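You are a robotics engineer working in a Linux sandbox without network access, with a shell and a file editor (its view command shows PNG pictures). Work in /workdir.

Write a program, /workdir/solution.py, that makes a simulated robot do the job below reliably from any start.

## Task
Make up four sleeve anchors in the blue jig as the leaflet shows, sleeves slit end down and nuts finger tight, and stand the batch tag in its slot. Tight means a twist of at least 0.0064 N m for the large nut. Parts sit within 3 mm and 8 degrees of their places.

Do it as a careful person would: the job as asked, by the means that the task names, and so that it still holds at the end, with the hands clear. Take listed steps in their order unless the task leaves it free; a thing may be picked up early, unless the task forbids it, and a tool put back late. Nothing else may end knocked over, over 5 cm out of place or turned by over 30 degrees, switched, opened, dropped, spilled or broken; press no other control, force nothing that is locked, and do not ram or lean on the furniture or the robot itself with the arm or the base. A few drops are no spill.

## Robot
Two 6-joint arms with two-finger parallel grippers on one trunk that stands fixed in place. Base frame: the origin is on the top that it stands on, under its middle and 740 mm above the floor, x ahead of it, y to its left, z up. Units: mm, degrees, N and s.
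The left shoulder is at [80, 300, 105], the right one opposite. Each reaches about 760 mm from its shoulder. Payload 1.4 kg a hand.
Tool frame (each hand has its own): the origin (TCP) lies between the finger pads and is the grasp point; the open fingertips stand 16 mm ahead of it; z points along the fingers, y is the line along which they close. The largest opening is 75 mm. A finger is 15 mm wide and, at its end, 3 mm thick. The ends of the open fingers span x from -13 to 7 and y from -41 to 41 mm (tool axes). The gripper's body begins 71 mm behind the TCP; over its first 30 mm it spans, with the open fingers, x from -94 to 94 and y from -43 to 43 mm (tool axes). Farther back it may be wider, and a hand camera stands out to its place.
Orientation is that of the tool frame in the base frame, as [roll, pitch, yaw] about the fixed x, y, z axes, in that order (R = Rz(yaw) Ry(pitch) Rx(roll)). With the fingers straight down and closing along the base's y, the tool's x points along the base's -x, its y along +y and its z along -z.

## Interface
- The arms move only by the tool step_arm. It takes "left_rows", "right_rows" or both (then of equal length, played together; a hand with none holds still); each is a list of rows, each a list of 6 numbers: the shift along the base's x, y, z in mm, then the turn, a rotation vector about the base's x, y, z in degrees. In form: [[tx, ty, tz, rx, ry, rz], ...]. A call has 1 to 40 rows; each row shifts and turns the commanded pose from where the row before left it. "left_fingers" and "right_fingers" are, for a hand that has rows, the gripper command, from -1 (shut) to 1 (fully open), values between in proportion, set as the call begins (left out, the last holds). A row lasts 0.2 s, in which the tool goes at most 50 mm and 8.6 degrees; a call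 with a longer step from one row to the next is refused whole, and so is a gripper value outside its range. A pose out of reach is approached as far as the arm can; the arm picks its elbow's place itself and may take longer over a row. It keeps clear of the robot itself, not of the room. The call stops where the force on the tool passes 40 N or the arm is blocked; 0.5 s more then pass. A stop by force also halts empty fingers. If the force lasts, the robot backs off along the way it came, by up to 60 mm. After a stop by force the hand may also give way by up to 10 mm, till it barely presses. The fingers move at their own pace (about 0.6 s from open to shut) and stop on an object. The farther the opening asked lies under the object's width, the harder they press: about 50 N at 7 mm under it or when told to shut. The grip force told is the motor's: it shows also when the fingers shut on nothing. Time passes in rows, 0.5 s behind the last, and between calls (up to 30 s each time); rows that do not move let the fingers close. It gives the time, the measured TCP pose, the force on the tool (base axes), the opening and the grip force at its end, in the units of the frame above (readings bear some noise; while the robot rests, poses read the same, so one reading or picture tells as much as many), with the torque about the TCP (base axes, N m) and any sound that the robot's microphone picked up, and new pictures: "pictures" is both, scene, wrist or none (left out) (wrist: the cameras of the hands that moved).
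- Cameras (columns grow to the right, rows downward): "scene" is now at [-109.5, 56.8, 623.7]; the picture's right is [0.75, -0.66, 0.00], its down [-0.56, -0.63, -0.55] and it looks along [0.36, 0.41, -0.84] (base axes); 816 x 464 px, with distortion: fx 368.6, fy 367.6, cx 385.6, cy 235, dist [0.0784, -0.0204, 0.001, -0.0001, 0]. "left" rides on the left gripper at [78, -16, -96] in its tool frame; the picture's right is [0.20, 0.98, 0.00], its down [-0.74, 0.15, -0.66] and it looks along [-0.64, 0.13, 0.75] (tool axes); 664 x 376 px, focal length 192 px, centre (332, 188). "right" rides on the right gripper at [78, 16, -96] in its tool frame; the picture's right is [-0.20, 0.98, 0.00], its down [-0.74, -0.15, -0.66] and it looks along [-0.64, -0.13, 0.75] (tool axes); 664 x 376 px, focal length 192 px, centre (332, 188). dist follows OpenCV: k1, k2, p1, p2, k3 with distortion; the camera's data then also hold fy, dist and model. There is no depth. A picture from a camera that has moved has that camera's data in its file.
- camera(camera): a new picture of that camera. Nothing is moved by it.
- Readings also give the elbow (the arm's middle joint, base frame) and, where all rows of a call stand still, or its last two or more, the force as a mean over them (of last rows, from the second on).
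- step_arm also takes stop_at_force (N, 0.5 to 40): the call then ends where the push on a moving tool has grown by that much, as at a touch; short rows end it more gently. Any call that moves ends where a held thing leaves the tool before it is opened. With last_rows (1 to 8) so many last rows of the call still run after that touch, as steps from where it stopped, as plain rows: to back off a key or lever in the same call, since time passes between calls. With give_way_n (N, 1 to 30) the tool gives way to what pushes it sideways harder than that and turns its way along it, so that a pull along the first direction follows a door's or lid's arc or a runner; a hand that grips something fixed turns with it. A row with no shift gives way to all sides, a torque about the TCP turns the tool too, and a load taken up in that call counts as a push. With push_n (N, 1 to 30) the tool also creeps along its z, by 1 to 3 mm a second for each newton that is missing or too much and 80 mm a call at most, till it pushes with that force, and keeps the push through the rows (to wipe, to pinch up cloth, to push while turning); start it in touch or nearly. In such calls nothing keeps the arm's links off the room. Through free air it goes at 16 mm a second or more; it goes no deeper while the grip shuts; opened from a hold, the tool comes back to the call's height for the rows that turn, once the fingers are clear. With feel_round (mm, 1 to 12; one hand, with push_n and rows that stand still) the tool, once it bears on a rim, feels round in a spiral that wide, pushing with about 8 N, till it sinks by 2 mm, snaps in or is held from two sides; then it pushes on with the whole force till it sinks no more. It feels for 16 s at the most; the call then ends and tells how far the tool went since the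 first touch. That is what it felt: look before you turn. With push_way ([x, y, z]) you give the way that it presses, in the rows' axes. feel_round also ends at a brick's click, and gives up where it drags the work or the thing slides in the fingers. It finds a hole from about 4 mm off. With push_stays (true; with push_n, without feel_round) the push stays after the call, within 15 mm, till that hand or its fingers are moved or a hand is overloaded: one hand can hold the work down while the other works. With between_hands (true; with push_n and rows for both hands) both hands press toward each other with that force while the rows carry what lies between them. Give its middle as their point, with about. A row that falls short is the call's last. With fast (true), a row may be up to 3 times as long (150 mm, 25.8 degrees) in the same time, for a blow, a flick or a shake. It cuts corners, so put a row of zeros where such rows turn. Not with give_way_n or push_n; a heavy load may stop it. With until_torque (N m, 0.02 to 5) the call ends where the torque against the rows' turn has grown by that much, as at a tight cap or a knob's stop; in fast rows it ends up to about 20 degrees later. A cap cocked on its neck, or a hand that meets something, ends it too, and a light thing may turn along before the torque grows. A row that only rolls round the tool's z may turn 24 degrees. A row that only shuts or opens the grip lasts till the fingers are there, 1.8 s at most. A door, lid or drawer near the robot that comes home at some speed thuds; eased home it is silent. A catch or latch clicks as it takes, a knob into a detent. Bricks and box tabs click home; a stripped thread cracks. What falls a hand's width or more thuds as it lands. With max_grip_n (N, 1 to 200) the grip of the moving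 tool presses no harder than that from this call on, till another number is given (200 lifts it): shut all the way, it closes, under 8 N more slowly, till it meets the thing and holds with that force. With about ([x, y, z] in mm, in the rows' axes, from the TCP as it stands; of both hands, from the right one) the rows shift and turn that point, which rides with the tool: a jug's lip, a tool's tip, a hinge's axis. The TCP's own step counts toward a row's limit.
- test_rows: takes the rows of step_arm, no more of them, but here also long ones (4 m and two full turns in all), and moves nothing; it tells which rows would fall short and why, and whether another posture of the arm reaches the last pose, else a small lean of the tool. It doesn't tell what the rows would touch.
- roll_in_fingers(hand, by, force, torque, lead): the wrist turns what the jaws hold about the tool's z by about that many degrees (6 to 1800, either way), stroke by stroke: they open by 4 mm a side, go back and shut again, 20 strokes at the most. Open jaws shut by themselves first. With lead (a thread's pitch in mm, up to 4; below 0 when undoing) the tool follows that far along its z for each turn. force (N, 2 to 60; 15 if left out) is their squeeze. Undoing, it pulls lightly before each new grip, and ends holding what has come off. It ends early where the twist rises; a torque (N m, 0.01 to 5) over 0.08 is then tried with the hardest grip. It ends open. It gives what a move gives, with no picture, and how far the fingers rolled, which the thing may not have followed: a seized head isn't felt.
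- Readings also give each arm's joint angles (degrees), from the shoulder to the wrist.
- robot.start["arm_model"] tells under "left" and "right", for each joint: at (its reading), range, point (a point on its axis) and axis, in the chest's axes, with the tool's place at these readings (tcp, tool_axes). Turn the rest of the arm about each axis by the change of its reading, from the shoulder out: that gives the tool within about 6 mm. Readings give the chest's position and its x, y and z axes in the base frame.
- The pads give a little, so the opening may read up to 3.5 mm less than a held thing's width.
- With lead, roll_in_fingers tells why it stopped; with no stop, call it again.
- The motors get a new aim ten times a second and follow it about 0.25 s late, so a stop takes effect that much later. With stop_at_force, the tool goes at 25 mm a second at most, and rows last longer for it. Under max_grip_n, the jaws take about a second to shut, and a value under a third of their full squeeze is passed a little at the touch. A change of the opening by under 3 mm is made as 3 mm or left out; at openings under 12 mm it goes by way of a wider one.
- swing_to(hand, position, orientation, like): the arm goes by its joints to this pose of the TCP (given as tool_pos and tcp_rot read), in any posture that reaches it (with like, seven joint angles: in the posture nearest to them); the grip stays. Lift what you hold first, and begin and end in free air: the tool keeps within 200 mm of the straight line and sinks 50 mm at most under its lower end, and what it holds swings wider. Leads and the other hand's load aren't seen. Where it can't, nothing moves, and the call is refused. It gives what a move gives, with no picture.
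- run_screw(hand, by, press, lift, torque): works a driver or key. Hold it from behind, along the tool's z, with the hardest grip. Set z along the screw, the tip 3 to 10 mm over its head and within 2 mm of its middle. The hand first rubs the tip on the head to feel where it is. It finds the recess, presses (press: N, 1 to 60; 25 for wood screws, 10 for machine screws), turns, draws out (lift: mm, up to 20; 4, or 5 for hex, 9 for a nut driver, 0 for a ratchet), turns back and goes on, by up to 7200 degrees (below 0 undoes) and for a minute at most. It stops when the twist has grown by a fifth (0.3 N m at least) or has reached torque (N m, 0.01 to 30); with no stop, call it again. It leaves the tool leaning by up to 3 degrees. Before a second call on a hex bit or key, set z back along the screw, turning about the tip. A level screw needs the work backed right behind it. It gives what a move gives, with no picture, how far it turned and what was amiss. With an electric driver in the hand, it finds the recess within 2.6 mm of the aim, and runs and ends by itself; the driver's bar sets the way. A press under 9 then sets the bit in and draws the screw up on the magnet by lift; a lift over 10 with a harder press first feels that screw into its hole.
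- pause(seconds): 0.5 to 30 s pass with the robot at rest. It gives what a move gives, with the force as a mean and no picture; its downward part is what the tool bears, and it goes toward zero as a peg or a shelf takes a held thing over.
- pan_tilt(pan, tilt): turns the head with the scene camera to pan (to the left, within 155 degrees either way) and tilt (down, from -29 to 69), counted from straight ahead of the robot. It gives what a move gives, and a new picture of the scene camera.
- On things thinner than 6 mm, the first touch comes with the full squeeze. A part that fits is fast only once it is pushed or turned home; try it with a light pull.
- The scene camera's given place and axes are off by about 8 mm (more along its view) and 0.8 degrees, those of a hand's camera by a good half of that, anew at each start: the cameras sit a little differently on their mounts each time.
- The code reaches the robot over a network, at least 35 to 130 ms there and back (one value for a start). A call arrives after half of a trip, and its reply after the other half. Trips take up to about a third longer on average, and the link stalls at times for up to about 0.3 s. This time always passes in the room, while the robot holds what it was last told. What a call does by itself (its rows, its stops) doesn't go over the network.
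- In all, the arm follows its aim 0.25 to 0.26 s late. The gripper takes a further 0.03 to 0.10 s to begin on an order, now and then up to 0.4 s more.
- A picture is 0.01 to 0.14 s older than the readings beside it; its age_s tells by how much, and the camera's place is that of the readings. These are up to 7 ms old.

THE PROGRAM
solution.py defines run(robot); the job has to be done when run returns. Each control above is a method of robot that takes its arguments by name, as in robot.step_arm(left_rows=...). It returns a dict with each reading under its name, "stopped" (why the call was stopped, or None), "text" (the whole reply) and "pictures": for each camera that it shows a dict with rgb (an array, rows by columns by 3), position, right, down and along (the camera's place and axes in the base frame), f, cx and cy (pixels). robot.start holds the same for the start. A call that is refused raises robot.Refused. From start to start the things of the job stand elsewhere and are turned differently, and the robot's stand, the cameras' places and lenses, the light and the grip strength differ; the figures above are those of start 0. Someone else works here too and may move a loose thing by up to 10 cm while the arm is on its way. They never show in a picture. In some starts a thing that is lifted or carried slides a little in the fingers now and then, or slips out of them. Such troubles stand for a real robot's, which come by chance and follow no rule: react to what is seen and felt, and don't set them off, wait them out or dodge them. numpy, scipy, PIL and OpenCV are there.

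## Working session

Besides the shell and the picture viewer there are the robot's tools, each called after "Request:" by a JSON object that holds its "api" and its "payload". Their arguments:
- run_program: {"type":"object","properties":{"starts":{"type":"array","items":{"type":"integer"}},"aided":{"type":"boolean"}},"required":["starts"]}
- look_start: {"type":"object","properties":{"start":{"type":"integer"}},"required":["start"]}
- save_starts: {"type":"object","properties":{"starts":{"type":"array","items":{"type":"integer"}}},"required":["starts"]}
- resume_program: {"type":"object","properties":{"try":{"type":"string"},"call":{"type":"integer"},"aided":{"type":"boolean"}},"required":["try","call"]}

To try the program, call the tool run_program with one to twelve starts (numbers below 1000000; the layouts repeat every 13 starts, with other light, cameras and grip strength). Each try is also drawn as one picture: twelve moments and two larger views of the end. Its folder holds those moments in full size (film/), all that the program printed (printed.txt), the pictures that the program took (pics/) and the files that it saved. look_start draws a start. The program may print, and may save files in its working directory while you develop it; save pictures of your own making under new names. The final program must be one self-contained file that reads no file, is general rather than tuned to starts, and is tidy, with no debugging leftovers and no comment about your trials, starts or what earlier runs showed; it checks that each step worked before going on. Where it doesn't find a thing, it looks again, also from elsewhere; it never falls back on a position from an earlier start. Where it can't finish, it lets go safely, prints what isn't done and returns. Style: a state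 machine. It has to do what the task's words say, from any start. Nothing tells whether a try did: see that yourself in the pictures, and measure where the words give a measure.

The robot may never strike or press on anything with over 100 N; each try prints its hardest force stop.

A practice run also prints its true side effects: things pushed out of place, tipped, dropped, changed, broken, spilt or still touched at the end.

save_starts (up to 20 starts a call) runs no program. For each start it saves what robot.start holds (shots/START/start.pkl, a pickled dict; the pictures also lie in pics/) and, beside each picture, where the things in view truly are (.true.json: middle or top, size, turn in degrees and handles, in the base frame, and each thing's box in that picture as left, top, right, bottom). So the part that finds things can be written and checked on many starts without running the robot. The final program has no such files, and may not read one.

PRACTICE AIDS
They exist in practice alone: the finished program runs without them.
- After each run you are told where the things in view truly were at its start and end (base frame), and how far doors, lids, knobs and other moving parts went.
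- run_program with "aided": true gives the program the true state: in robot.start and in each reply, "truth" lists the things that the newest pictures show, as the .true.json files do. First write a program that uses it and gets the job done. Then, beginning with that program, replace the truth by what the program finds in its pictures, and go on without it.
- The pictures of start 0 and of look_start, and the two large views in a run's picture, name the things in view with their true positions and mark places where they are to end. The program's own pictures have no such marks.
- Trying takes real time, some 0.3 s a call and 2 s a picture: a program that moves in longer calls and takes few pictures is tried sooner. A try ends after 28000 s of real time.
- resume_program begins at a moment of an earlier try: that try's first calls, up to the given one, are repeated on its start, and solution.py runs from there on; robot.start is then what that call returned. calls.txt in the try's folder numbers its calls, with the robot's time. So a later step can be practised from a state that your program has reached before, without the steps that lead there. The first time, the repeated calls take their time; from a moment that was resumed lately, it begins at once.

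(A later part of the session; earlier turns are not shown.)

```bash
cd /workdir; cat src/h_job.py dev/hook.py dev/lib.py dev/off.py dev/view.py dev/dry.py
```

```text
# ---------------------------------------------------------------- the job

ANCHORS = [(0, HOLES[k]) for k in (2, 1, 3, 0)]
ORDER = [(kind, place) for kind in STACK for place in ANCHORS] + [(TAG, tuple(SLOT.mean(0)[:2]))]
JIG_VIEWS = ((170, 10, 150, 0, 0), (170, -10, 150, 0, -50), (170, 0, 150, 0, 45), (170, 0, 190, 22, 20))
USUAL_BEARING = {"jig": 0, "rack": -55, "board": 65}
NUDGES = ((0, 0), (0, 0), (1.3, 0), (-1.3, 0), (0, 1.3), (0, -1.3), (0, 0))
STROKE, PITCH = 180, 1.75


class GiveUp(Exception):
    """This step cannot be done."""


class Job:
    """The state machine. Each state is a method that returns the next one."""

    def __init__(self, robot):
        self.arm, self.stock = Arm(robot), Stock()
        self.world = World(self.arm)
        self.hand = Hand(self.arm, self.world, self.stock)
        self.eye = Eye(self.hand)
        self.todo, self.failures = list(ORDER), 0
        self.kind = self.place = self.spot = self.grip = self.lean = None

    def run(self):
        state = self.survey
        while state:
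            note(state.__name__.upper(), self.kind and self.kind.name, self.place, 't', self.arm.reply['time'])  # dev
            try:
                state = state()
            except Dropped:
                note('DROPPED', self.arm.reply['text'][:1500])  # dev
                state = self.lost
            except Stopped as why:
                note('STOPPED', why)  # dev
                state = self.recover
            except GiveUp as why:
                print(f"Stopping: {why}.")
                state = self.finish

    # ------------------------------------------------------------ finding things

    def survey(self):
        hand = self.hand
        hand.travel(hand.polar(260, 0, 165, 5))
        for k, view in enumerate(JIG_VIEWS):
            hand.travel(hand.polar(*view), left_fingers=(1, 0.3, 0.3, 0)[k], look=True)
            self.eye.look("jig", 'survey')
            if "jig" not in self.world.found:
                self.eye.find("jig")
        for block in ("jig", "board", "rack"):
            if block not in self.world.found:
                self.seek(block)
        return self.choose

    def seek(self, block):
        """Look for a block from one place after another."""
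        hand = self.hand
        first = hand.bearing(self.world.place(block)[:3, 3]) if block in self.world.found else USUAL_BEARING[block]
        for radius, z, lean in ((260, 210, 18), (330, 230, 28), (200, 180, 12)):
            for offset in (0, 25, -25, 50, -50, 80, -80):
                if abs(first + offset) < 110:
                    hand.travel(hand.polar(radius, first + offset, z, lean), look=True)
                    self.eye.look(None, 'seek')
                    if self.eye.find(block):
                        return
        raise GiveUp(f"the {block} was not found")

    def choose(self):
        if not self.todo:
            return self.finish
        self.kind, self.place = self.todo[0]
        if not self.stock.kept[self.kind.name]:
            raise GiveUp(f"no {self.kind.name} is left")
        holder = self.world.place(self.kind.holder)
        self.spot = min(self.stock.kept[self.kind.name], key=lambda s: norm(apply(holder, [*s, 0])[:2] - self.hand.foot))
        return self.approach

    # ------------------------------------------------------------ taking a part

    def kept_part(self, yaw=None):
        """Pose of the chosen part in its holder."""
        return self.world.place(self.kind.holder) @ pose(*self.spot, self.kind.foot, rz=90 if yaw is None else yaw)

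    def plan_grip(self, part, period):
        """The most upright grip that reaches the part, can lift it and touches nothing else."""
        hand, kind = self.hand, self.kind
        point, balls = apply(part, [0, 0, kind.grip]), hand.obstacles()
        bearing = hand.bearing(point)
        turns = wrap(heading(part[:2, 0]) - bearing, period) + period * np.array([0, 1, -1]) if period \
            else np.array([0, 20, -20, 40, -40, 60, -60])
        balls = balls[norm(balls[:, :2] - point[:2], axis=1) > (30 if kind is TAG else 14)]
        for lean in kind.leans:
            for turn in sorted(turns[abs(turns) < 100], key=abs):
                grip = hand_pose(point, bearing + turn, lean)
                if all(hand.joints(pose(z=z) @ grip, 3) is not None for z in (0, kind.lift - kind.foot)) \
                        and hand.clearance(grip, balls, kind.opening, tips=False) > 6:
                    note('    grip lean', lean, 'turn', turn, 'r', norm(point[:2] - hand.foot), 'gap', hand.clearance(grip, balls, kind.opening, tips=False))  # dev
                    return grip, lean
        raise GiveUp(f"the {kind.name} is out of reach")

    def approach(self):
        hand, eye, kind = self.hand, self.eye, self.kind
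        point = self.kept_part()[:3, 3]
        radius = np.clip(norm(point[:2] - hand.foot), 200, 360)
        hand.travel(hand.polar(radius, hand.bearing(point), 165, 20), left_fingers=kind.opening / 37.5 - 1, look=True)
        eye.look(None, kind.name + ' watch')
        if not eye.find(kind.holder):
            self.seek(kind.holder)
            return self.retry
        period, yaw = {"nut": 60, "tag": 180}.get(kind.name), None
        for _ in range(2 if kind is NUT else 1):
            grip, self.lean = self.plan_grip(self.kept_part(yaw), period)
            hand.travel(hand.highest(grip, kind.bulk.corners[:, 2].max() + 30 - kind.grip), look=True)
            if eye.look(kind.holder, kind.name + ' above') < 0.42:
                return self.retry
            if kind is NUT and yaw is None:
                fit, seen = eye.measure(NUT, "board", pose(*self.spot, NUT.foot), yaws=range(0, 60, 5))
                yaw = heading(seen[:2, 0])
                note('    nut yaw', yaw, fit.score, six(seen)[:3], (90 + 13 * (3 - PEGS.index(self.spot[0])) + 30) % 60)  # dev
        self.grip = inv(self.world.place(kind.holder)) @ grip
        self.grip[:3, 3] = *self.spot, kind.foot + kind.grip
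        return self.take

    def take(self):
        hand, kind = self.hand, self.kind
        holder = self.world.place(kind.holder)
        hand.slide(pose(z=4) @ holder @ self.grip, step=8, stop_at_force=15)
        hand.settle(holder @ self.grip, within=0.8, tries=2)
        self.eye.look(kind.holder, kind.name + ' around')
        holder = self.world.place(kind.holder)
        hand.settle(holder @ self.grip, within=0.9, tries=3)
        hand.set_fingers(0, rest=5, max_grip_n=200)
        if not kind.widths[0] < self.arm.width < kind.widths[1]:
            note('    BAD WIDTH', self.arm.width)  # dev
            hand.set_fingers(kind.opening)
            return self.recover
        tool = self.world.tool()
        hand.kind, hand.held = kind, inv(tool) @ pose(*self.kept_part()[:3, 3], rz=heading(-tool[:2, 0]))
        hand.held[1, 3] = 0
        self.stock.kept[kind.name].remove(self.spot)
        return self.lift

    def lift(self):
        hand, kind = self.hand, self.kind
        start = self.world.tool()
        hand.slide(pose(z=min(32, kind.lift - kind.foot)) @ start, step=6, free=False, rest=0)
        hand.slide(hand.highest(start, max(kind.lift, kind.mouth) + 20 - kind.foot), step=20, look=True)
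        self.eye.look(None, kind.name + ' lifted')
        self.eye.gauge()
        return self.carry

    # ------------------------------------------------------------ fitting it

    def over(self, z, nudge=(0, 0), out=0):
        """The tool's pose that holds the part upright with its foot at that height over its place."""
        jig = self.world.place("jig")
        point = apply(jig, [*np.add(self.place, nudge), z])
        yaw = self.hand.bearing(point)
        point[:2] += out * np.array([np.cos(np.radians(yaw)), np.sin(np.radians(yaw))])
        if self.kind is TAG:
            yaw += wrap(heading(jig[:2, 1]) - yaw, 180)
        elif self.kind is NUT:
            yaw += 30
        elif self.lean > 14:
            yaw += 42 if yaw < heading(jig[:2, 0]) + 2 else -46
        return self.hand.carrying(pose(*point, rz=yaw))

    def carry(self):
        hand, kind = self.hand, self.kind
        hand.travel(hand.highest(self.over(kind.mouth + 15, out=55), 10 if kind.mouth > 50 else 35), look=True)
        self.eye.look("jig", kind.name + ' near')
        if self.eye.gauge() is None:
            note('    NOT SEEN')  # dev
        return self.aim

    def aim(self):
        hand, kind = self.hand, self.kind
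        hand.slide(self.over(kind.mouth + 16), look=True)
        self.eye.look("jig", kind.name + ' high')
        self.eye.gauge()
        hand.slide(self.over(kind.mouth + 5), step=5)
        hand.settle(self.over(kind.mouth + 5), hand.held[:3, 3], tries=3)
        self.eye.look("jig", kind.name + ' hover')
        self.eye.gauge()
        return self.insert

    def lower(self, heights, nudge=(0, 0), step=6):
        """Lower the part through these heights until it rests on something. Returns its foot's height."""
        for z in heights:
            self.hand.slide(self.over(z, nudge), step=step, free=False, rest=0)
            foot = self.hand.part()[:3, 3]
            note('    down', z, 'err', foot - apply(self.over(z) @ self.hand.held, [0, 0, 0]))  # dev
            if foot[2] > z + 3.5:
                break
        return foot[2]

    def insert(self):
        hand, kind, nudge = self.hand, self.kind, NUDGES[self.failures % len(NUDGES)]
        hand.settle(self.over(kind.mouth + 4, nudge), hand.held[:3, 3])
        foot = self.lower(kind.mouth + np.array([2, 0, -2, -5, -8][:4 if kind is NUT else 5]), nudge)
        if kind is NUT:
            return self.start_thread if abs(foot - kind.mouth) < 2 else self.recover
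        if foot > kind.mouth - 4:
            return self.recover
        heights = [z for z in (60, 42, 37, 33, *(kind.seat + np.array([10, 3, -1, -5]))) if kind.seat - 6 < z < foot - 3]
        foot = self.lower(sorted(heights, reverse=True))
        for nudge in NUDGES[2:]:
            if foot > kind.seat + 2.5:
                foot = self.lower([foot - 5, kind.seat - 5], nudge)
        note('    seated', foot, kind.seat)  # dev
        hand.slide(self.over(foot), free=False, rest=0)
        return self.release

    def release(self):
        self.hand.kind = None
        self.hand.set_fingers(self.kind.opening)
        self.stock.fitted[self.kind.name].append(self.place)
        return self.check

    def inspect(self):
        """Rise clear of the anchors and measure the part just fitted: its fit and the height of its foot."""
        kind, tool = self.kind, self.world.tool()
        self.hand.slide(self.hand.highest(tool, (100 if kind is TAG else 142) - tool[2, 3]), step=10, look=True)
        self.eye.look("jig", kind.name + ' check')
        around = [Rod(0, 0, 23, -kind.seat, kind.mouth - kind.seat, "")] if kind in (BOLT, TAG) else []
        fit, seen = self.eye.measure(kind, "jig", pose(*self.place, kind.seat, rz=90 * (kind is TAG)),
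                                     heights=np.arange(-2, 20, 1.5), yaws=range(0, 60, 10) if kind is NUT else (0,), around=around)
        note(f'    inspect {fit.score:.2f}/{fit.count}', six(seen) - [*self.place, kind.seat, 0, 0, 0], truth_at(self, kind, apply(self.world.place('jig'), [*self.place, kind.seat + 20])))  # dev
        return fit, seen

    def check(self):
        self.inspect()
        self.todo.pop(0)
        self.failures = 0
        return self.choose

    # ------------------------------------------------------------ running a nut down

    def start_thread(self):
        hand, tool = self.hand, self.world.tool()
        yaw, z = heading(-tool[:2, 0]), tool[2, 3]
        self.axis = tool[:2, 3] - hand.part()[:2, 3] + apply(self.world.place("jig"), [*self.place, 0])[:2]
        hand.spin(self.axis, (yaw, yaw - 90), (z - 4, z - 4.5), self.lean, step=12)
        hand.slide(pose(z=z - 0.4 - self.world.tool()[2, 3]) @ self.world.tool(), free=False, rest=0)
        hand.kind = None
        hand.set_fingers(NUT.opening)
        self.stock.fitted["nut"].append(self.place)
        self.flats, self.nut_height = yaw - 90, NUT.mouth - 0.4
        return self.screw

    def screw(self):
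        hand = self.hand
        fit, seen = self.inspect()
        axis = apply(self.world.place("jig"), [*self.place, 0])[:2]
        bearing = hand.bearing(axis)
        first = bearing + STROKE / 2 + wrap(self.flats - bearing - STROKE / 2, 60) * 1
        first = bearing + np.clip(first - bearing, 72, 108)
        lead, z = PITCH * STROKE / 360, self.nut_height + NUT.grip
        hand.slide(hand_pose([*axis, 134], bearing), left_fingers=28 / 37.5 - 1, rest=0)
        hand.spin(axis, (bearing, first), (134, 130), look=True)
        self.eye.look("jig", 'nut start')
        axis = apply(self.world.place("jig"), [*self.place, 0])[:2]
        hand.slide(hand_pose([*axis, z], first), step=6)
        hand.settle(hand_pose([*axis, z], first), within=0.6, tries=2)
        for k in range(14):
            press = 1 + 3 * (k < 2) + 9 * (k >= 12)
            hand.set_fingers(0, rest=1, max_grip_n=200 if k >= 12 else 20)
            below = max(z - lead, 117.5)
            hand.spin(axis, (first, first - STROKE), (z - press, below - press), look=True)
            note('    stroke', k, self.world.tool()[:3, 3] - [*axis, 0], self.arm.force, self.arm.reply['left_wrist_torque'], self.arm.width, truth_at(self, NUT, [*axis, 105]))  # dev
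            keep(tag='stroke', x=self.world.x, P=self.world.P)  # dev
            z = below
            if press > 5:
                hand.slide(hand_pose([*axis, z], first - STROKE), free=False, rest=0)
            hand.set_fingers(28, rest=1)
            if k < 13:
                hand.spin(axis, (first - STROKE, first), (z + 0.5, z + 0.5), step=24)
        return self.check

    # ------------------------------------------------------------ troubles, and the end

    def retry(self):
        self.failures += 1
        if self.failures > 8:
            raise GiveUp(f"the {self.kind.name} could not be fitted")
        if self.place in self.stock.fitted[self.kind.name]:
            return self.screw if self.kind is NUT else self.check
        return self.carry if self.hand.kind else self.choose

    def recover(self):
        tool = self.world.tool()
        self.hand.slide(self.hand.highest(tool, 25 if self.hand.kind else max(0, 142 - tool[2, 3])), step=8, free=False)
        return self.retry

    def lost(self):
        self.hand.kind = None
        self.hand.follow([], rest=10, look=True, left_fingers=0)  # dev
        self.eye.look(None, 'lost')  # dev
        note(self.arm.reply.get('truth'))  # dev
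        raise GiveUp(f"the {self.kind.name} was dropped")

    def finish(self):
        for kind, place in self.todo:
            print(f"Not done: the {kind.name} at {place[1]:.0f} mm along the jig.")
        try:
            tool = self.world.tool()
            self.hand.slide(self.hand.highest(tool, max(0, 145 - tool[2, 3])))
            self.hand.travel(self.hand.polar(290, 0, 185, 15), look=True)
            self.eye.look("jig", 'end')  # dev
        except (Stopped, Dropped):
            print("The hand could not be parked.")


def run(robot):
    robot = Spy(robot)  # dev
    try:  # dev
        Job(robot).run()  # dev
    finally:  # dev
        dump()  # dev
    return  # dev
    Job(robot).run()

# ---- development logging
import pickle, time
np.set_printoptions(precision=2, suppress=True, linewidth=220)
DEV = open('dev.txt', 'w'); LOG = []
def note(*a):
    DEV.write(' '.join(f'{v:.2f}' if isinstance(v, (float, np.floating)) else str(v) for v in a) + '\n'); DEV.flush()
class Spy:
    def __init__(s, robot):
        s.robot, s.start, s.Refused, s.n = robot, robot.start, robot.Refused, 0
        LOG.append(dict(n=0, call='start', kw={}, reply=s.strip(robot.start)))
    @staticmethod
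    def strip(r):
        r = dict(r); r['pictures'] = {k: {a: b for a, b in v.items() if a != 'rgb'} for k, v in r.get('pictures', {}).items()}
        return r
    def __getattr__(s, name):
        def call(**kw):
            s.n += 1
            r = getattr(s.robot, name)(**kw)
            LOG.append(dict(n=s.n, call=name, kw=kw, reply=s.strip(r)))
            return r
        return call
def keep(**kw): LOG[-1].setdefault('dev', {}).update({k: (v.copy() if hasattr(v, 'copy') else v) for k, v in kw.items()})
def dump(): pickle.dump(LOG, open('log.pkl', 'wb'))
from copy import deepcopy
NAMES={'bolt':'long anchor bolt','sleeve':'long slit sleeve','washer':'large washer','nut':'large nut','tag':'batch tag'}
def truth_at(obj,kind,p):
    ts=[t for t in obj.arm.reply.get('truth',[]) if t['name']==NAMES[kind.name]]
    t=min(ts,key=lambda t:norm(np.array(t['centre'])-p),default=None)
    return '' if t is None or norm(np.array(t['centre'])-p)>60 else ('TRUTH',t['centre'],t['yaw'],t['tilt'])
def truth_of(eye):
    k=eye.hand.kind; c=apply(eye.hand.part(),[0,0,k.bulk.corners[:,2].max()/2]); t=truth_at(eye,k,c)
    return t and ('TRUTH',(np.array(t[1])-c).round(1).tolist(),t[3])
exec(open('/workdir/dev/off.py').read())
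from PIL import Image
class Run:
    def __init__(s,name):
        s.dir=sorted(glob.glob(f'/workdir/runs/{name}*'))[0]; s.L=pickle.load(open(s.dir+'/log.pkl','rb')); s.by={d['n']:d for d in s.L}
        s.files={}
        for cam in ('left','scene','right'):
            for n,f in zip([d['n'] for d in s.L if cam in d['reply']['pictures']],sorted(glob.glob(f'{s.dir}/pics/*_{cam}.png'),key=lambda f:int(f.split('/')[-1].split('_')[0]))): s.files[n,cam]=f
    def reply(s,n):
        r=dict(s.by[n]['reply']); r['pictures']={k:dict(v,rgb=np.array(Image.open(s.files[n,k]).convert('RGB'))) for k,v in r['pictures'].items()}; return r
    def looks(s,word=''): return [d['n'] for d in s.L if word in d.get('dev',{}).get('tag','\0') and 'dev' in d and 'tag' in d['dev']]
    def world(s,n):
        if not hasattr(s,'W'): s.arm=Arm(FakeRobot(s.reply(0))); s.W=World(s.arm); s.W.found={'hand','jig','rack','board'}
        r=s.reply(n); s.arm.read(r); d=s.by[n]['dev']; s.W.x,s.W.P=d['x'].copy(),d['P'].copy(); return s.W,Picture(r['pictures']['left']),d
def crop(im,box,s):
    x,y,w,h=box; return cv2.resize(im[y:y+h,x:x+w],None,fx=s,fy=s,interpolation=cv2.INTER_CUBIC)
def series(name):
    R=Run(name); arm=Arm(FakeRobot(R.L[0]['reply'])); T=arm.reading.copy(); C=[arm.q];Q=[arm.q];N=[0];F=[0]
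    for e in R.L[1:]:
        if e['call']=='test_rows': continue
        if e['call']!='step_arm' or 'reach' in e['reply']['text'] or e['reply']['stopped']: break
        for r in e['kw']['left_rows']:
            p=T[:3,3]+r[:3]; T=pose(0,0,0,*r[3:])@T; T[:3,3]=p
        arm.read(e['reply']); C.append(arm.chain.inverse(T,arm.q)); Q.append(arm.q); N.append(len(e['kw']['left_rows'])); F.append(e['reply']['left_ft_force'][2])
    return map(np.array,(C,Q,N,F))
import sys,pickle,glob,time,os,json; sys.path[:0]=['/workdir/dev','/workdir']
import numpy as np
from sheet import sheet, plot
np.set_printoptions(precision=2,suppress=True,linewidth=200)
note=keep=lambda *a,**k:None
truth_at=truth_of=lambda *a:''
from copy import deepcopy
for f in sorted(glob.glob('/workdir/src/[a-y]_*.py')): exec(compile(open(f).read(),f,'exec'))
def draw(pic,items,s=2):
    im=cv2.resize(pic.rgb,None,fx=s,fy=s,interpolation=cv2.INTER_CUBIC)
    for k,(shapes,T) in enumerate(items):
        for p in pic.visible(shapes,T)[1]: cv2.circle(im,tuple(((p+.5)*s*16-8).round().astype(int).tolist()),16,[(255,0,0),(255,255,0),(0,255,255),(255,0,255)][k%4],-1,cv2.LINE_AA,4)
    return im
def zoom(pic,items,point,s=6,h=35):
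    c=np.clip(pic.project(point).astype(int),h,np.array([664,376])-h); return draw(pic,items,s)[(c[1]-h)*s:(c[1]+h)*s,(c[0]-h)*s:(c[0]+h)*s]
class FakeRobot:
    def __init__(s,start): s.start=start
K={k.name:k for k in (*STACK,TAG)}
exec(open('/workdir/dev/lib.py').read())
if 1:
    R=Run(sys.argv[1]); ns=eval(sys.argv[2]) if sys.argv[2][0] in '[r' else R.looks(sys.argv[2]); box=eval(sys.argv[3]) if len(sys.argv)>3 else (0,0,664,376); s=float(sys.argv[4]) if len(sys.argv)>4 else 1
    ims=[crop(R.reply(n)['pictures']['left']['rgb'],box,s) for n in ns]
    sheet(ims,'/workdir/tmp/a.png',max(1,int(1600/ims[0].shape[1])),[f"{n} {R.by[n].get('dev',{}).get('tag','')}" for n in ns])
import sys,os,pickle,glob,json,time
os.makedirs('/workdir/tmp/dry',exist_ok=True); os.chdir('/workdir/tmp/dry')
exec(compile(open('/workdir/solution.py').read(),'/workdir/solution.py','exec'))
from scipy.spatial.transform import Rotation as Rot
def blocks(s):
    T=json.load(open(glob.glob(f'/workdir/shots/{s}/pics/*scene.true.json')[0]))['things']
    for f in glob.glob(f'/workdir/shots/{s}/pics/*left.true.json'): T+=json.load(open(f))['things']
    tag=[t for t in T if 'tag' in t['name']][0]; yaw=tag['yaw']-90; board=(*apply(pose(*tag['centre'][:2],rz=yaw),[120,0,0])[:2],yaw)
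    P=np.unique([t['centre'][:2] for t in T if 'bolt' in t['name']]+[t['centre'][:2] for t in T if 'sleeve' in t['name']],axis=0); yaw=[t for t in T if 'bolt' in t['name']][0]['yaw']-90
    L=apply(pose(rz=-yaw),np.c_[P,P[:,0]*0]); c=(L.max(0)+L.min(0))/2; rack=(*apply(pose(rz=yaw),c)[:2],yaw)
    return rack,board,len(P)
class Fake:
    Refused=Exception
    def __init__(s,start):
        s.start=start; s.arm=Arm(s); s.T=s.arm.reading.copy(); s.q=s.arm.q; s.t=0; s.w=75; s.minm=99; s.gap={}
    def step_arm(s,left_rows,left_fingers=None,fast=False,**kw):
        assert 0<len(left_rows)<=40,len(left_rows)
        for r in left_rows:
            assert norm(r[:3])<=50*(1+2*fast) and norm(r[3:])<=8.6*(1+2*fast),(r,fast)
            p=s.T[:3,3]+r[:3]; s.T=pose(0,0,0,*r[3:])@s.T; s.T[:3,3]=p; s.q=s.arm.chain.inverse(s.T,s.q); s.t+=.2
            s.minm=min(s.minm,s.arm.chain.margin(s.q))
        s.t+=.7
        if left_fingers is not None: s.w=(left_fingers+1)*37.5 or np.mean(J.kind.widths)
        if J.kind and 'jig' in J.world.found:
            b=J.hand.obstacles(); b=b[norm(b[:,:2]-s.T[:2,3],axis=1)>25]; k=J.hand.kind; J.hand.kind=None; g=J.hand.clearance(s.T,b,s.w,False); J.hand.kind=k; s.gap[J.kind.name]=min(s.gap.get(J.kind.name,99),round(g))
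        a=np.zeros(7); a[JOINTS]=s.q
        return {'left_tcp_rot':Rot.from_matrix(s.T[:3,:3]).as_euler('xyz',True),'left_tool_pos':s.T[:3,3].copy(),'left_gripper_width':s.w,'left_ft_force':[0,0,0],'left_wrist_torque':0,'left_joint angles':a,'stopped':None,'text':'','time':s.t,'pictures':{}}
FRICTION=1e-6
Eye.look=lambda s,b=None,t='':1; Eye.gauge=lambda s:0
def find(s,b): s.world.found.add(b); return True
Eye.find=find
Eye.measure=lambda s,kind,block,part,**kw:(Fit(0,0,0,.8,50),part@pose(rz=np.random.uniform(0,60)*(kind is NUT)))
low=Job.lower
def lower(s,heights,*a,**k):
    floor=s.kind.mouth if s.kind is NUT else s.kind.seat
    return low(s,[max(z,floor) for z in heights],*a,**k)
Job.lower=lower
for s in (map(int,sys.argv[1:]) if sys.argv[1:] else range(13)):
    st=pickle.load(open(f'/workdir/shots/{s}/start.pkl','rb')); rack,board,n=blocks(s); F=Fake(st); DEV=open(f'dev{s}.txt','w'); LOG.clear(); J=Job(Spy(F))
    J.world.x[23:32]=np.r_[201+14*(s%2),215 if s in (4,6) else 308,0,rack,board]; t0=time.time(); J.run(); DEV.close(); txt=open(f'dev{s}.txt').read().split('\n')
    print(s,n,'todo',len(J.todo),'t %.0f'%F.t,'calls',J.arm.robot.n,'cpu %.0f'%(time.time()-t0),'margin %.1f'%F.minm,'stops',sum('STOPPED' in l for l in txt),'gaps',sorted(float(l.split()[-1]) for l in txt if 'travel' in l)[:4],F.gap,'legs',[sum(f'legs {k}' in l for l in txt) for k in (1,2,3)])
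    print('    ',' '.join(f"{l.split()[2]}/{float(l.split()[4]):.0f}" for l in txt if 'grip lean' in l))
```

View /workdir/start0/pics/000_scene.png

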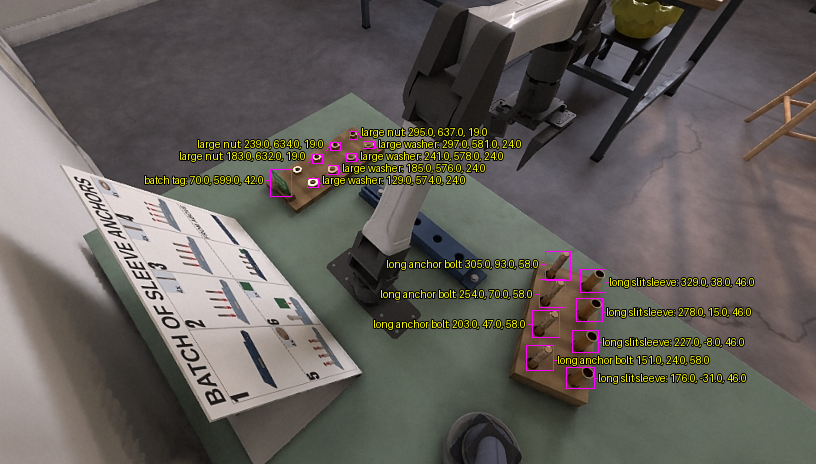

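```bash
cd /workdir; grep -n "nut\|NUT\|stroke\|SCREW\|START_THREAD" runs/016_start1/dev.txt | head -60; awk '/START_THREAD/{c++} c==1' runs/016_start1/dev.txt | head -120
```

```text
842:APPROACH nut (0, 28) t 598.60
845:  [369] nut watch: h96 shift [-0. -0.  0.]
850:  [370] nut above: h96 board 92/101 shift [ 0.39  0.11 -0.36]
851:    nut yaw 40.19 0.62 [-61.78  28.38  14.15] 39
855:  [371] nut above: h94 board 70/129 shift [-0.01  0.37 -0.35]
856:TAKE nut (0, 28) t 610.20
860:  [374] nut around: h96 board 72/109 shift [-0.11 -0.07 -0.23]
862:LIFT nut (0, 28) t 615.50
865:  [377] nut lifted: shift [0. 0. 0.]
867:CARRY nut (0, 28) t 619.40
870:  [378] nut near: jig 80/136 shift [0.11 0.34 0.09]
872:AIM nut (0, 28) t 625.50
874:  [379] nut high: jig 57/222 shift [ 0.41 -0.01  0.01]
880:  [383] nut hover: jig 57/219 shift [-0.31  0.16 -0.01]
882:INSERT nut (0, 28) t 631.80
892:START_THREAD nut (0, 28) t 635.90
896:SCREW nut (0, 28) t 640.60
898:  [392] nut check: h96 jig 65/269 shift [0.02 0.22 0.18]
902:  [394] nut start: h97 jig 81/80 shift [ 0.22  0.06 -0.1 ]
908:    stroke 0 [ -1.07  -1.13 123.31] [0.5 1.2 3.5] [-0.01, 0.02, 0.08] 18.60 
913:    stroke 1 [ -1.09  -2.43 124.46] [-0.1  1.2  7.5] [-0.11, 0.08, 0.02] 18.60 
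918:    stroke 2 [ -1.59  -2.83 122.65] [2.6 0.7 2.3] [-0.04, 0.04, 0.01] 18.60 
923:    stroke 3 [ -1.56  -2.72 121.65] [0.2 0.1 3.2] [-0.05, 0.04, 0.01] 18.60 
928:    stroke 4 [ -1.86  -2.82 120.16] [1.4 0.3 2.6] [-0.01, 0.01, 0.01] 18.60 
933:    stroke 5 [ -0.95  -2.31 118.55] [1.3 0.3 2.1] [-0.02, 0.04, -0.02] 18.60 
938:    stroke 6 [ -0.97  -3.22 117.46] [1.7 0.6 1.1] [0.04, 0.03, 0.02] 18.60 
943:    stroke 7 [ -0.22  -3.1  115.38] [1.3 0.3 2.6] [-0.05, -0.03, 0.04] 18.60 
948:    stroke 8 [ -0.45  -2.31 114.65] [-0.3  0.6  2.1] [0.0, -0.04, 0.04] 18.60 
953:    stroke 9 [  1.55  -2.41 115.07] [0.6 0.4 2.7] [-0.06, -0.05, 0.04] 19.00 
958:    stroke 10 [  1.72  -2.23 115.14] [0.3 0.3 2.3] [0.01, -0.03, 0.03] 19.00 
963:    stroke 11 [  1.63  -2.02 115.24] [0.  0.3 1.7] [-0.02, -0.04, 0.05] 19.00 
968:    stroke 12 [  1.02  -1.73 112.15] [ 0.1 -0.2  8.3] [-0.13, 0.05, 0.04] 21.10 
974:    stroke 13 [ -3.25  -1.52 114.14] [ 0.  -0.9 11.4] [-0.18, 0.17, 0.05] 18.80 
977:CHECK nut (0, 28) t 771.50
979:  [455] nut check: h91 jig 89/88 shift [ 0.06  0.04 -0.17]
981:CHOOSE nut (0, 28) t 773.10
982:APPROACH nut (0, -28) t 773.10
986:  [457] nut watch: h93 shift [ 0. -0. -0.]
991:  [458] nut above: h96 board 85/111 shift [-0.22  0.41 -0.38]
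992:    nut yaw 25.10 0.58 [-5.1  28.1  14.33] 26
996:  [459] nut above: h97 board 85/131 shift [ 0.28 -0.16 -0.71]
997:TAKE nut (0, -28) t 788.90
1002:  [463] nut around: h92 board 84/123 shift [0.08 0.01 0.05]
1004:LIFT nut (0, -28) t 795.10
1007:  [466] nut lifted: shift [0. 0. 0.]
1009:CARRY nut (0, -28) t 798.80
1012:  [467] nut near: jig 82/180 shift [ 0.31  0.34 -0.28]
1014:AIM nut (0, -28) t 804.30
1016:  [468] nut high: jig 61/286 shift [ 0.12 -0.55  0.12]
1023:  [473] nut hover: jig 61/282 shift [0.26 0.34 0.03]
1025:INSERT nut (0, -28) t 811.40
1034:START_THREAD nut (0, -28) t 814.80
1038:SCREW nut (0, -28) t 819.40
1040:  [481] nut check: h92 jig 52/138 shift [ 0.25 -0.11  0.02]
1044:  [483] nut start: h89 jig 46/136 shift [ 0.13 -0.18 -0.12]
1049:    stroke 0 [  0.04  -2.22 123.26] [0.7 0.4 3.1] [-0.03, 0.03, 0.0] 18.60 ('TRUTH', [214.0, 283.0, 111.0], 130.0, 1)
1054:    stroke 1 [  0.24  -3.02 124.6 ] [ 1.6 -0.5  6.2] [-0.1, 0.0, 0.01] 18.50 ('TRUTH', [214.0, 282.0, 111.0], -49.0, 1)
1059:    stroke 2 [  0.77  -2.8  124.01] [ 2.1 -0.4  3.2] [-0.02, 0.02, 0.02] 18.50 ('TRUTH', [214.0, 282.0, 110.0], 131.0, 1)
1064:    stroke 3 [  0.16  -3.1  122.22] [ 2.  -0.9  2.6] [-0.07, 0.01, 0.03] 18.30 ('TRUTH', [214.0, 283.0, 109.0], -49.0, 1)
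1069:    stroke 4 [  0.98  -3.2  121.89] [ 1.7 -0.9  2.4] [-0.07, -0.02, -0.01] 18.50 ('TRUTH', [215.0, 282.0, 108.0], 131.0, 0)
START_THREAD nut (0, 28) t 635.90
      . 389 [216.41 333.94 125.17] F [2.7 0.2 3.5] w 18.10  
      . 390 [216.48 333.71 125.46] F [1.1 1.2 0.6] w 18.10  
      . 391 [216.27 333.2  125.25] F [1.6 0.9 0. ] w 35.10  
SCREW nut (0, 28) t 640.60
      . 392 [215.4  332.57 142.16] F [-1.1 -0.2 -1. ] w 35.10  
  [392] nut check: h96 jig 65/269 shift [0.02 0.22 0.18]
    inspect 0.64/76 [ 0.24 -0.48 11.7   0.02  0.   10.72] 
      . 393 [217.04 334.76 133.79] F [-0.7 -0.8 -0.1] w 28.10  
      . 394 [217.14 336.81 130.86] F [0.7 0.  1.3] w 28.10  
  [394] nut start: h97 jig 81/80 shift [ 0.22  0.06 -0.1 ]
      . 395 [216.65 335.62 126.18] F [ 0.9 -0.3  1.2] w 28.10  
      . 396 [216.16 335.01 124.26] F [0.1 1.1 0.3] w 28.10  
      . 397 [216.45 333.89 124.17] F [-1.1  0.  -1.2] w 28.10  
      . 398 [217.24 333.57 124.39] F [-0.4  1.4 -0.3] w 18.60  
      . 399 [215.97 333.38 123.31] F [0.5 1.2 3.5] w 18.60  
    stroke 0 [ -1.07  -1.13 123.31] [0.5 1.2 3.5] [-0.01, 0.02, 0.08] 18.60 
      . 400 [215.27 333.   122.43] F [ 0.6 -1.1  0.6] w 28.60  
      . 401 [217.03 336.2  125.7 ] F [2.2 1.6 0.9] w 28.60  
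      . 402 [216.83 336.51 125.7 ] F [1.3 0.3 0. ] w 18.60  
      . 403 [215.94 332.08 124.46] F [-0.1  1.2  7.5] w 18.60  
    stroke 1 [ -1.09  -2.43 124.46] [-0.1  1.2  7.5] [-0.11, 0.08, 0.02] 18.60 
      . 404 [214.47 332.19 121.05] F [ 0.2 -0.8  2.1] w 28.60  
      . 405 [218.11 335.65 124.12] F [2.7 1.  0.8] w 28.60  
      . 406 [217.04 335.48 123.59] F [0.  0.  0.6] w 18.60  
      . 407 [215.45 331.68 122.65] F [2.6 0.7 2.3] w 18.60  
    stroke 2 [ -1.59  -2.83 122.65] [2.6 0.7 2.3] [-0.04, 0.04, 0.01] 18.60 
      . 408 [215.66 331.8  122.56] F [1.2 0.  0.5] w 28.60  
      . 409 [217.65 335.76 122.29] F [ 3.7 -0.3  1.2] w 28.60  
      . 410 [217.14 335.88 122.6 ] F [ 1.5 -0.5  0.8] w 18.60  
      . 411 [215.47 331.79 121.65] F [0.2 0.1 3.2] w 18.60  
    stroke 3 [ -1.56  -2.72 121.65] [0.2 0.1 3.2] [-0.05, 0.04, 0.01] 18.60 
      . 412 [214.97 331.79 121.46] F [0.9 0.9 0.6] w 28.60  
      . 413 [217.93 335.66 120.62] F [2.4 0.7 0.9] w 28.60  
      . 414 [217.45 336.2  120.61] F [ 1.7 -0.9  0.3] w 18.60  
      . 415 [215.18 331.69 120.16] F [1.4 0.3 2.6] w 18.60  
    stroke 4 [ -1.86  -2.82 120.16] [1.4 0.3 2.6] [-0.01, 0.01, 0.01] 18.60 
      . 416 [215.37 331.79 120.16] F [1.1 0.4 2. ] w 28.60  
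      . 417 [217.15 335.35 119.5 ] F [0.9 1.  0.9] w 28.60  
      . 418 [216.66 335.38 119.4 ] F [ 0.7 -0.3  0.9] w 18.60  
      . 419 [216.09 332.2  118.55] F [1.3 0.3 2.1] w 18.60  
    stroke 5 [ -0.95  -2.31 118.55] [1.3 0.3 2.1] [-0.02, 0.04, -0.02] 18.60 
      . 420 [216.08 331.9  118.47] F [0.8 0.5 1. ] w 28.60  
      . 421 [217.14 335.12 118.11] F [ 1.6 -0.8  2.3] w 28.60  
      . 422 [216.76 335.65 118.09] F [ 1.1 -0.3  1.4] w 18.60  
      . 423 [216.07 331.29 117.46] F [1.7 0.6 1.1] w 18.60  
    stroke 6 [ -0.97  -3.22 117.46] [1.7 0.6 1.1] [0.04, 0.03, 0.02] 18.60 
      . 424 [216.28 331.51 117.37] F [0.9 0.3 0.6] w 28.60  
      . 425 [217.56 336.15 116.22] F [1.8 0.2 1. ] w 28.60  
      . 426 [216.67 335.87 116.29] F [ 0.9 -0.7  0.4] w 18.60  
      . 427 [216.81 331.41 115.38] F [1.3 0.3 2.6] w 18.60  
    stroke 7 [ -0.22  -3.1  115.38] [1.3 0.3 2.6] [-0.05, -0.03, 0.04] 18.60 
      . 428 [215.57 330.59 114.46] F [0.9 1.  0.6] w 28.60  
      . 429 [217.37 335.94 115.2 ] F [2.  0.5 1.5] w 28.60  
      . 430 [216.38 335.47 115.49] F [1.4 0.4 1.1] w 18.60  
      . 431 [216.59 332.2  114.65] F [-0.3  0.6  2.1] w 18.60  
    stroke 8 [ -0.45  -2.31 114.65] [-0.3  0.6  2.1] [0.0, -0.04, 0.04] 18.60 
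      . 432 [216.59 332.3  114.55] F [ 0.8 -0.5  1.4] w 28.60  
      . 433 [216.89 336.36 114.38] F [ 1.  -0.7  1. ] w 28.60  
      . 434 [215.38 335.78 114.71] F [-0.2  0.1  1.7] w 19.20  
      . 435 [218.59 332.1  115.07] F [0.6 0.4 2.7] w 19.00  
    stroke 9 [  1.55  -2.41 115.07] [0.6 0.4 2.7] [-0.06, -0.05, 0.04] 19.00 
      . 436 [218.49 331.99 114.86] F [-0.2 -0.6  0.2] w 28.10  
      . 437 [218.55 335.82 114.53] F [1.4 0.1 1.2] w 28.10  
      . 438 [216.18 334.86 114.88] F [ 1.6 -0.2  2.7] w 19.20  
      . 439 [218.76 332.28 115.14] F [0.3 0.3 2.3] w 19.00  
    stroke 10 [  1.72  -2.23 115.14] [0.3 0.3 2.3] [0.01, -0.03, 0.03] 19.00 
      . 440 [218.46 332.49 114.83] F [ 1.3 -0.9  2. ] w 28.00  
      . 441 [217.56 335.42 114.61] F [1.9 0.3 1.6] w 28.10  
      . 442 [215.68 334.82 115.06] F [1.  0.8 3.1] w 19.00  
      . 443 [218.66 332.49 115.24] F [0.  0.3 1.7] w 19.00  
    stroke 11 [  1.63  -2.02 115.24] [0.  0.3 1.7] [-0.02, -0.04, 0.05] 19.00 
      . 444 [218.36 332.59 115.04] F [1.4 0.3 1.5] w 28.00  
      . 445 [218.65 335.29 114.12] F [ 1.6 -0.6  0.5] w 28.00  
      . 446 [218.45 335.2  113.82] F [ 1.4 -0.7  1.3] w 21.10  
      . 447 [218.05 332.78 112.15] F [ 0.1 -0.2  8.3] w 21.10  
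    stroke 12 [  1.02  -1.73 112.15] [ 0.1 -0.2  8.3] [-0.13, 0.05, 0.04] 21.10 
      . 448 [216.72 333.29 112.7 ] F [-1.7 -0.2 -2.5] w 21.10  
      . 449 [216.52 332.4  112.33] F [-1.2  0.6 -0.8] w 28.10  
      . 450 [217.37 335.03 113.81] F [ 2.2 -0.3  0.3] w 28.10  
      . 451 [218.24 334.44 114.76] F [ 1.1 -1.   0.5] w 18.80  
      . 452 [213.79 332.99 114.14] F [ 0.  -0.9 11.4] w 18.80  
    stroke 13 [ -3.25  -1.52 114.14] [ 0.  -0.9 11.4] [-0.18, 0.17, 0.05] 18.80 
      . 453 [214.86 333.72 114.51] F [-2.1 -1.3  1.1] w 18.80  
      . 454 [215.35 333.72 114.41] F [-1.1  0.1 -0.3] w 27.70  
CHECK nut (0, 28) t 771.50
      . 455 [215.37 332.57 129.1 ] F [-1.7  0.3 -1.4] w 27.70  
  [455] nut check: h91 jig 89/88 shift [ 0.06  0.04 -0.17]
    inspect 0.65/76 [ 0.6  -0.13  2.56  0.01  0.02 20.6 ] 
CHOOSE nut (0, 28) t 773.10
APPROACH nut (0, -28) t 773.10
    travel legs 2 gap 9.01
      . 456 [215.58 332.67 136.43] F [-1.   1.  -1.3] w 27.70  
      . 457 [241.92 613.55 165.91] F [-0.4 -0.2 -0.1] w 34.70  
  [457] nut watch: h93 shift [ 0. -0. -0.]
    find board (np.float64(0.89), 110) None [251.73 584.28   2.7 ]
    grip lean 0 turn -26.67 r 362.83 gap 28.50
    travel legs 1 gap 24.00
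      . 458 [246.96 614.04  55.03] F [-0.6 -1.3  0.6] w 34.70  
  [458] nut above: h96 board 85/111 shift [-0.22  0.41 -0.38]
    nut yaw 25.10 0.58 [-5.1  28.1  14.33] 26
    grip lean 0 turn 28.39 r 362.36 gap 28.50
    travel legs 1 gap 24.01
      . 459 [246.15 612.    51.07] F [ 1.3  2.4 -0.1] w 34.70  
  [459] nut above: h97 board 85/131 shift [ 0.28 -0.16 -0.71]
TAKE nut (0, -28) t 788.90
      . 460 [244.4  612.69  35.51] F [0.7 0.  0.6] w 34.70  
      . 461 [245.11 612.86  34.11] F [-0.3 -0.6  0.8] w 34.70  
      . 462 [243.95 611.57  31.05] F [-2.1 -4.4  0.3] w 34.70  
      . 463 [244.05 611.87  31.05] F [-1.8 -2.7  0.6] w 34.70  
  [463] nut around: h92 board 84/123 shift [0.08 0.01 0.05]
      . 464 [243.73 611.55  31.52] F [-0.8 -1.2  0.8] w 18.10  
LIFT nut (0, -28) t 795.10
      . 465 [244.29 609.88  57.81] F [ 2.3  2.6 -0.9] w 18.10  
      . 466 [243.55 609.85 121.41] F [-0.1 -0.3 -1.6] w 18.10  
  [466] nut lifted: shift [0. 0. 0.]
    gauge 0.65/39 12 [ 0.37  0.02  0.5   0.01 -0.41  0.01] other 0.65/39 12 [ 0.37  0.02  0.5   0.01 -0.41  0.01] ('TRUTH', [-4.2, 3.7, -0.2], 1)
CARRY nut (0, -28) t 798.80
    travel legs 1 gap 42.38
      . 467 [269.7  267.89 153.62] F [1.  0.1 0.4] w 18.10  
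```

```bash
cd /workdir; awk '/APPROACH tag/{c++} c==1' runs/016_start1/dev.txt | head -120; ls runs/016_start1; cat runs/016_start1/printed.txt | tail -30
```

```text
APPROACH tag (np.float64(-10.1), np.float64(150.55)) t 1263.80
    travel legs 1 gap 21.34
      . 716 [123.98 582.85 164.31] F [ 0.  -2.3 -2. ] w 31.10  
  [716] tag watch: h97 shift [ 0. -0.  0.]
    find board (np.float64(0.73), 157) None [252.26 584.03   2.51]
    grip lean 0 turn 17.25 r 288.09 gap 55.00
    travel legs 1 gap 19.48
      . 717 [129.32 579.36  99.69] F [-0.5 -2.5 -0.3] w 31.10  
  [717] tag above: h98 board 70/185 shift [0.15 0.07 0.18]
TAKE tag (np.float64(-10.1), np.float64(150.55)) t 1275.50
      . 718 [132.55 580.64  63.69] F [-0.3  0.7  1.6] w 31.10  
      . 719 [131.9  578.92  58.37] F [ 0.1 -1.4  1.6] w 31.10  
      . 720 [131.6  578.83  58.47] F [-0.2  0.2  0.5] w 31.10  
  [720] tag around: h97 board 73/158 shift [-0.18 -0.07  0.08]
      . 721 [131.86 578.6   57.13] F [-0.5 -0.6  1.3] w 31.10  
      . 722 [131.97 579.19  56.34] F [0.3 0.8 2.1] w 1.10  
LIFT tag (np.float64(-10.1), np.float64(150.55)) t 1282.80
      . 723 [131.92 578.18  84.52] F [ 0.1 -0.5 -1.4] w 1.10  
      . 724 [131.71 578.3  109.14] F [-0.2 -0.4 -2.8] w 1.10  
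  [724] tag lifted: shift [0. 0. 0.]
    gauge 0.73/25 9 [ 0.1  -0.    0.04  0.04  0.01  0.  ] other 0.73/25 9 [ 0.1  -0.    0.04  0.04  0.01  0.  ] ('TRUTH', [-3.7, 2.0, -0.7], 1)
CARRY tag (np.float64(-10.1), np.float64(150.55)) t 1286.00
    travel legs 1 gap 49.96
      . 725 [246.53 496.79 115.77] F [1.3 2.3 0.5] w 1.10  
  [725] tag near: jig 56/138 shift [-0.45  0.34  0.29]
    gauge 0.89/25 13 [ 0.2   0.03  0.09  0.06 -0.11  0.  ] other 0.89/25 13 [ 0.2   0.03  0.09  0.06 -0.11  0.  ] ('TRUTH', [-4.2, 3.8, 0.3], 1)
AIM tag (np.float64(-10.1), np.float64(150.55)) t 1289.10
      . 726 [205.99 457.39  83.43] F [1.4 1.8 1.3] w 1.10  
  [726] tag high: jig 67/65 shift [ 0.22 -0.19 -0.14]
    gauge 0.77/25 10 [ 0.15  0.08  0.11  0.08 -0.1   0.  ] other 0.76/34 14 [  0.01   0.01 -20.03   0.03   0.02   0.  ] ('TRUTH', [-3.7, 1.8, 0.1], 1)
      . 727 [207.71 456.04  91.15] F [-1.3 -1.  -1.6] w 1.10  
      . 728 [208.7  458.25  91.44] F [-1.9 -2.3 -2.1] w 1.10  
      . 729 [209.62 457.28  91.33] F [0.1 2.2 0. ] w 1.10  
      . 730 [208.2  457.11  91.27] F [1.8 1.6 0.7] w 1.10  
      . 731 [208.2  457.01  91.27] F [1.3 1.7 0.4] w 1.10  
  [731] tag hover: jig 72/68 shift [ 0.03 -0.06 -0.01]
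    gauge 0.64/33 10 [ 0.19  0.15  0.12  0.15 -0.14  0.  ] other 0.69/32 11 [ 0.16  0.07  2.09  0.07 -0.11  0.  ] ('TRUTH', [-3.3, 2.7, 20.0], 1)
INSERT tag (np.float64(-10.1), np.float64(150.55)) t 1296.20
      . 732 [207.81 457.11  91.27] F [ 0.7 -0.3  0. ] w 1.10  
      . 733 [208.22 456.68  90.67] F [ 0.6 -0.6  0.9] w 1.10  
      . 734 [207.83 456.6   89.05] F [-0.1  0.   1.1] w 1.10  
    down 26 err [-0.47 -0.32  0.93]
      . 735 [207.67 456.58  85.73] F [-0.1 -0.7  1. ] w 1.10  
    down 24 err [-0.75 -0.44 -0.39]
      . 736 [207.67 456.28  85.34] F [ 0.  -0.3  1.5] w 1.10  
    down 22 err [-0.74 -0.75  1.21]
      . 737 [208.1  457.26  81.92] F [-0.5  0.7  1.3] w 1.10  
    down 19 err [-0.31  0.23  0.79]
      . 738 [208.41 457.35  80.15] F [0.  0.1 0.8] w 1.10  
    down 16 err [0.21 0.42 2.02]
      . 739 [207.75 456.41  74.26] F [ 0.3 -0.2  0.9] w 1.10  
    down 12 err [-0.33 -0.52  0.13]
      . 740 [208.   455.75  69.74] F [-0.7  0.4  1.4] w 1.10  
    down 8 err [-0.3  -1.17 -0.39]
      . 741 [207.74 456.45  65.91] F [0.4 0.5 0.2] w 1.10  
    down 4 err [-0.68 -0.58 -0.22]
    seated 3.78 9
      . 742 [207.74 456.44  65.71] F [-0.6 -1.7  0.1] w 1.10  
RELEASE tag (np.float64(-10.1), np.float64(150.55)) t 1305.60
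      . 743 [207.92 456.78  65.74] F [ 1.2 -1.   1.8] w 30.10  
CHECK tag (np.float64(-10.1), np.float64(150.55)) t 1307.00
      . 744 [208.37 455.58  97.74] F [-0.4  0.8 -2.4] w 30.10  
  [744] tag check: h91 jig 65/115 shift [-0.04  0.3  -0.01]
    inspect 0.62/45 [ 0.17  0.01  4.    0.03  0.05 90.  ] ('TRUTH', [205.0, 465.0, 42.0], 89.0, 17)
CHOOSE tag (np.float64(-10.1), np.float64(150.55)) t 1308.90
FINISH tag (np.float64(-10.1), np.float64(150.55)) t 1308.90
      . 745 [208.27 455.24 147.08] F [-1.2  0.7 -2. ] w 30.10  
    travel legs 1 gap 45.73
      . 746 [347.93 295.79 183.  ] F [-2.   1.5 -1.7] w 30.10  
  [746] end: h88 jig 0/0 shift [-0. -0.  0.]
calls.txt
dev.txt
film
film.png
log.pkl
pics
printed.txt
solution.py
```

```bash
cd /workdir; python3 dev/view.py 016 "[717,724,725,726,731,744]" "(200,40,260,260)" 2
```

```text
(no output)
```

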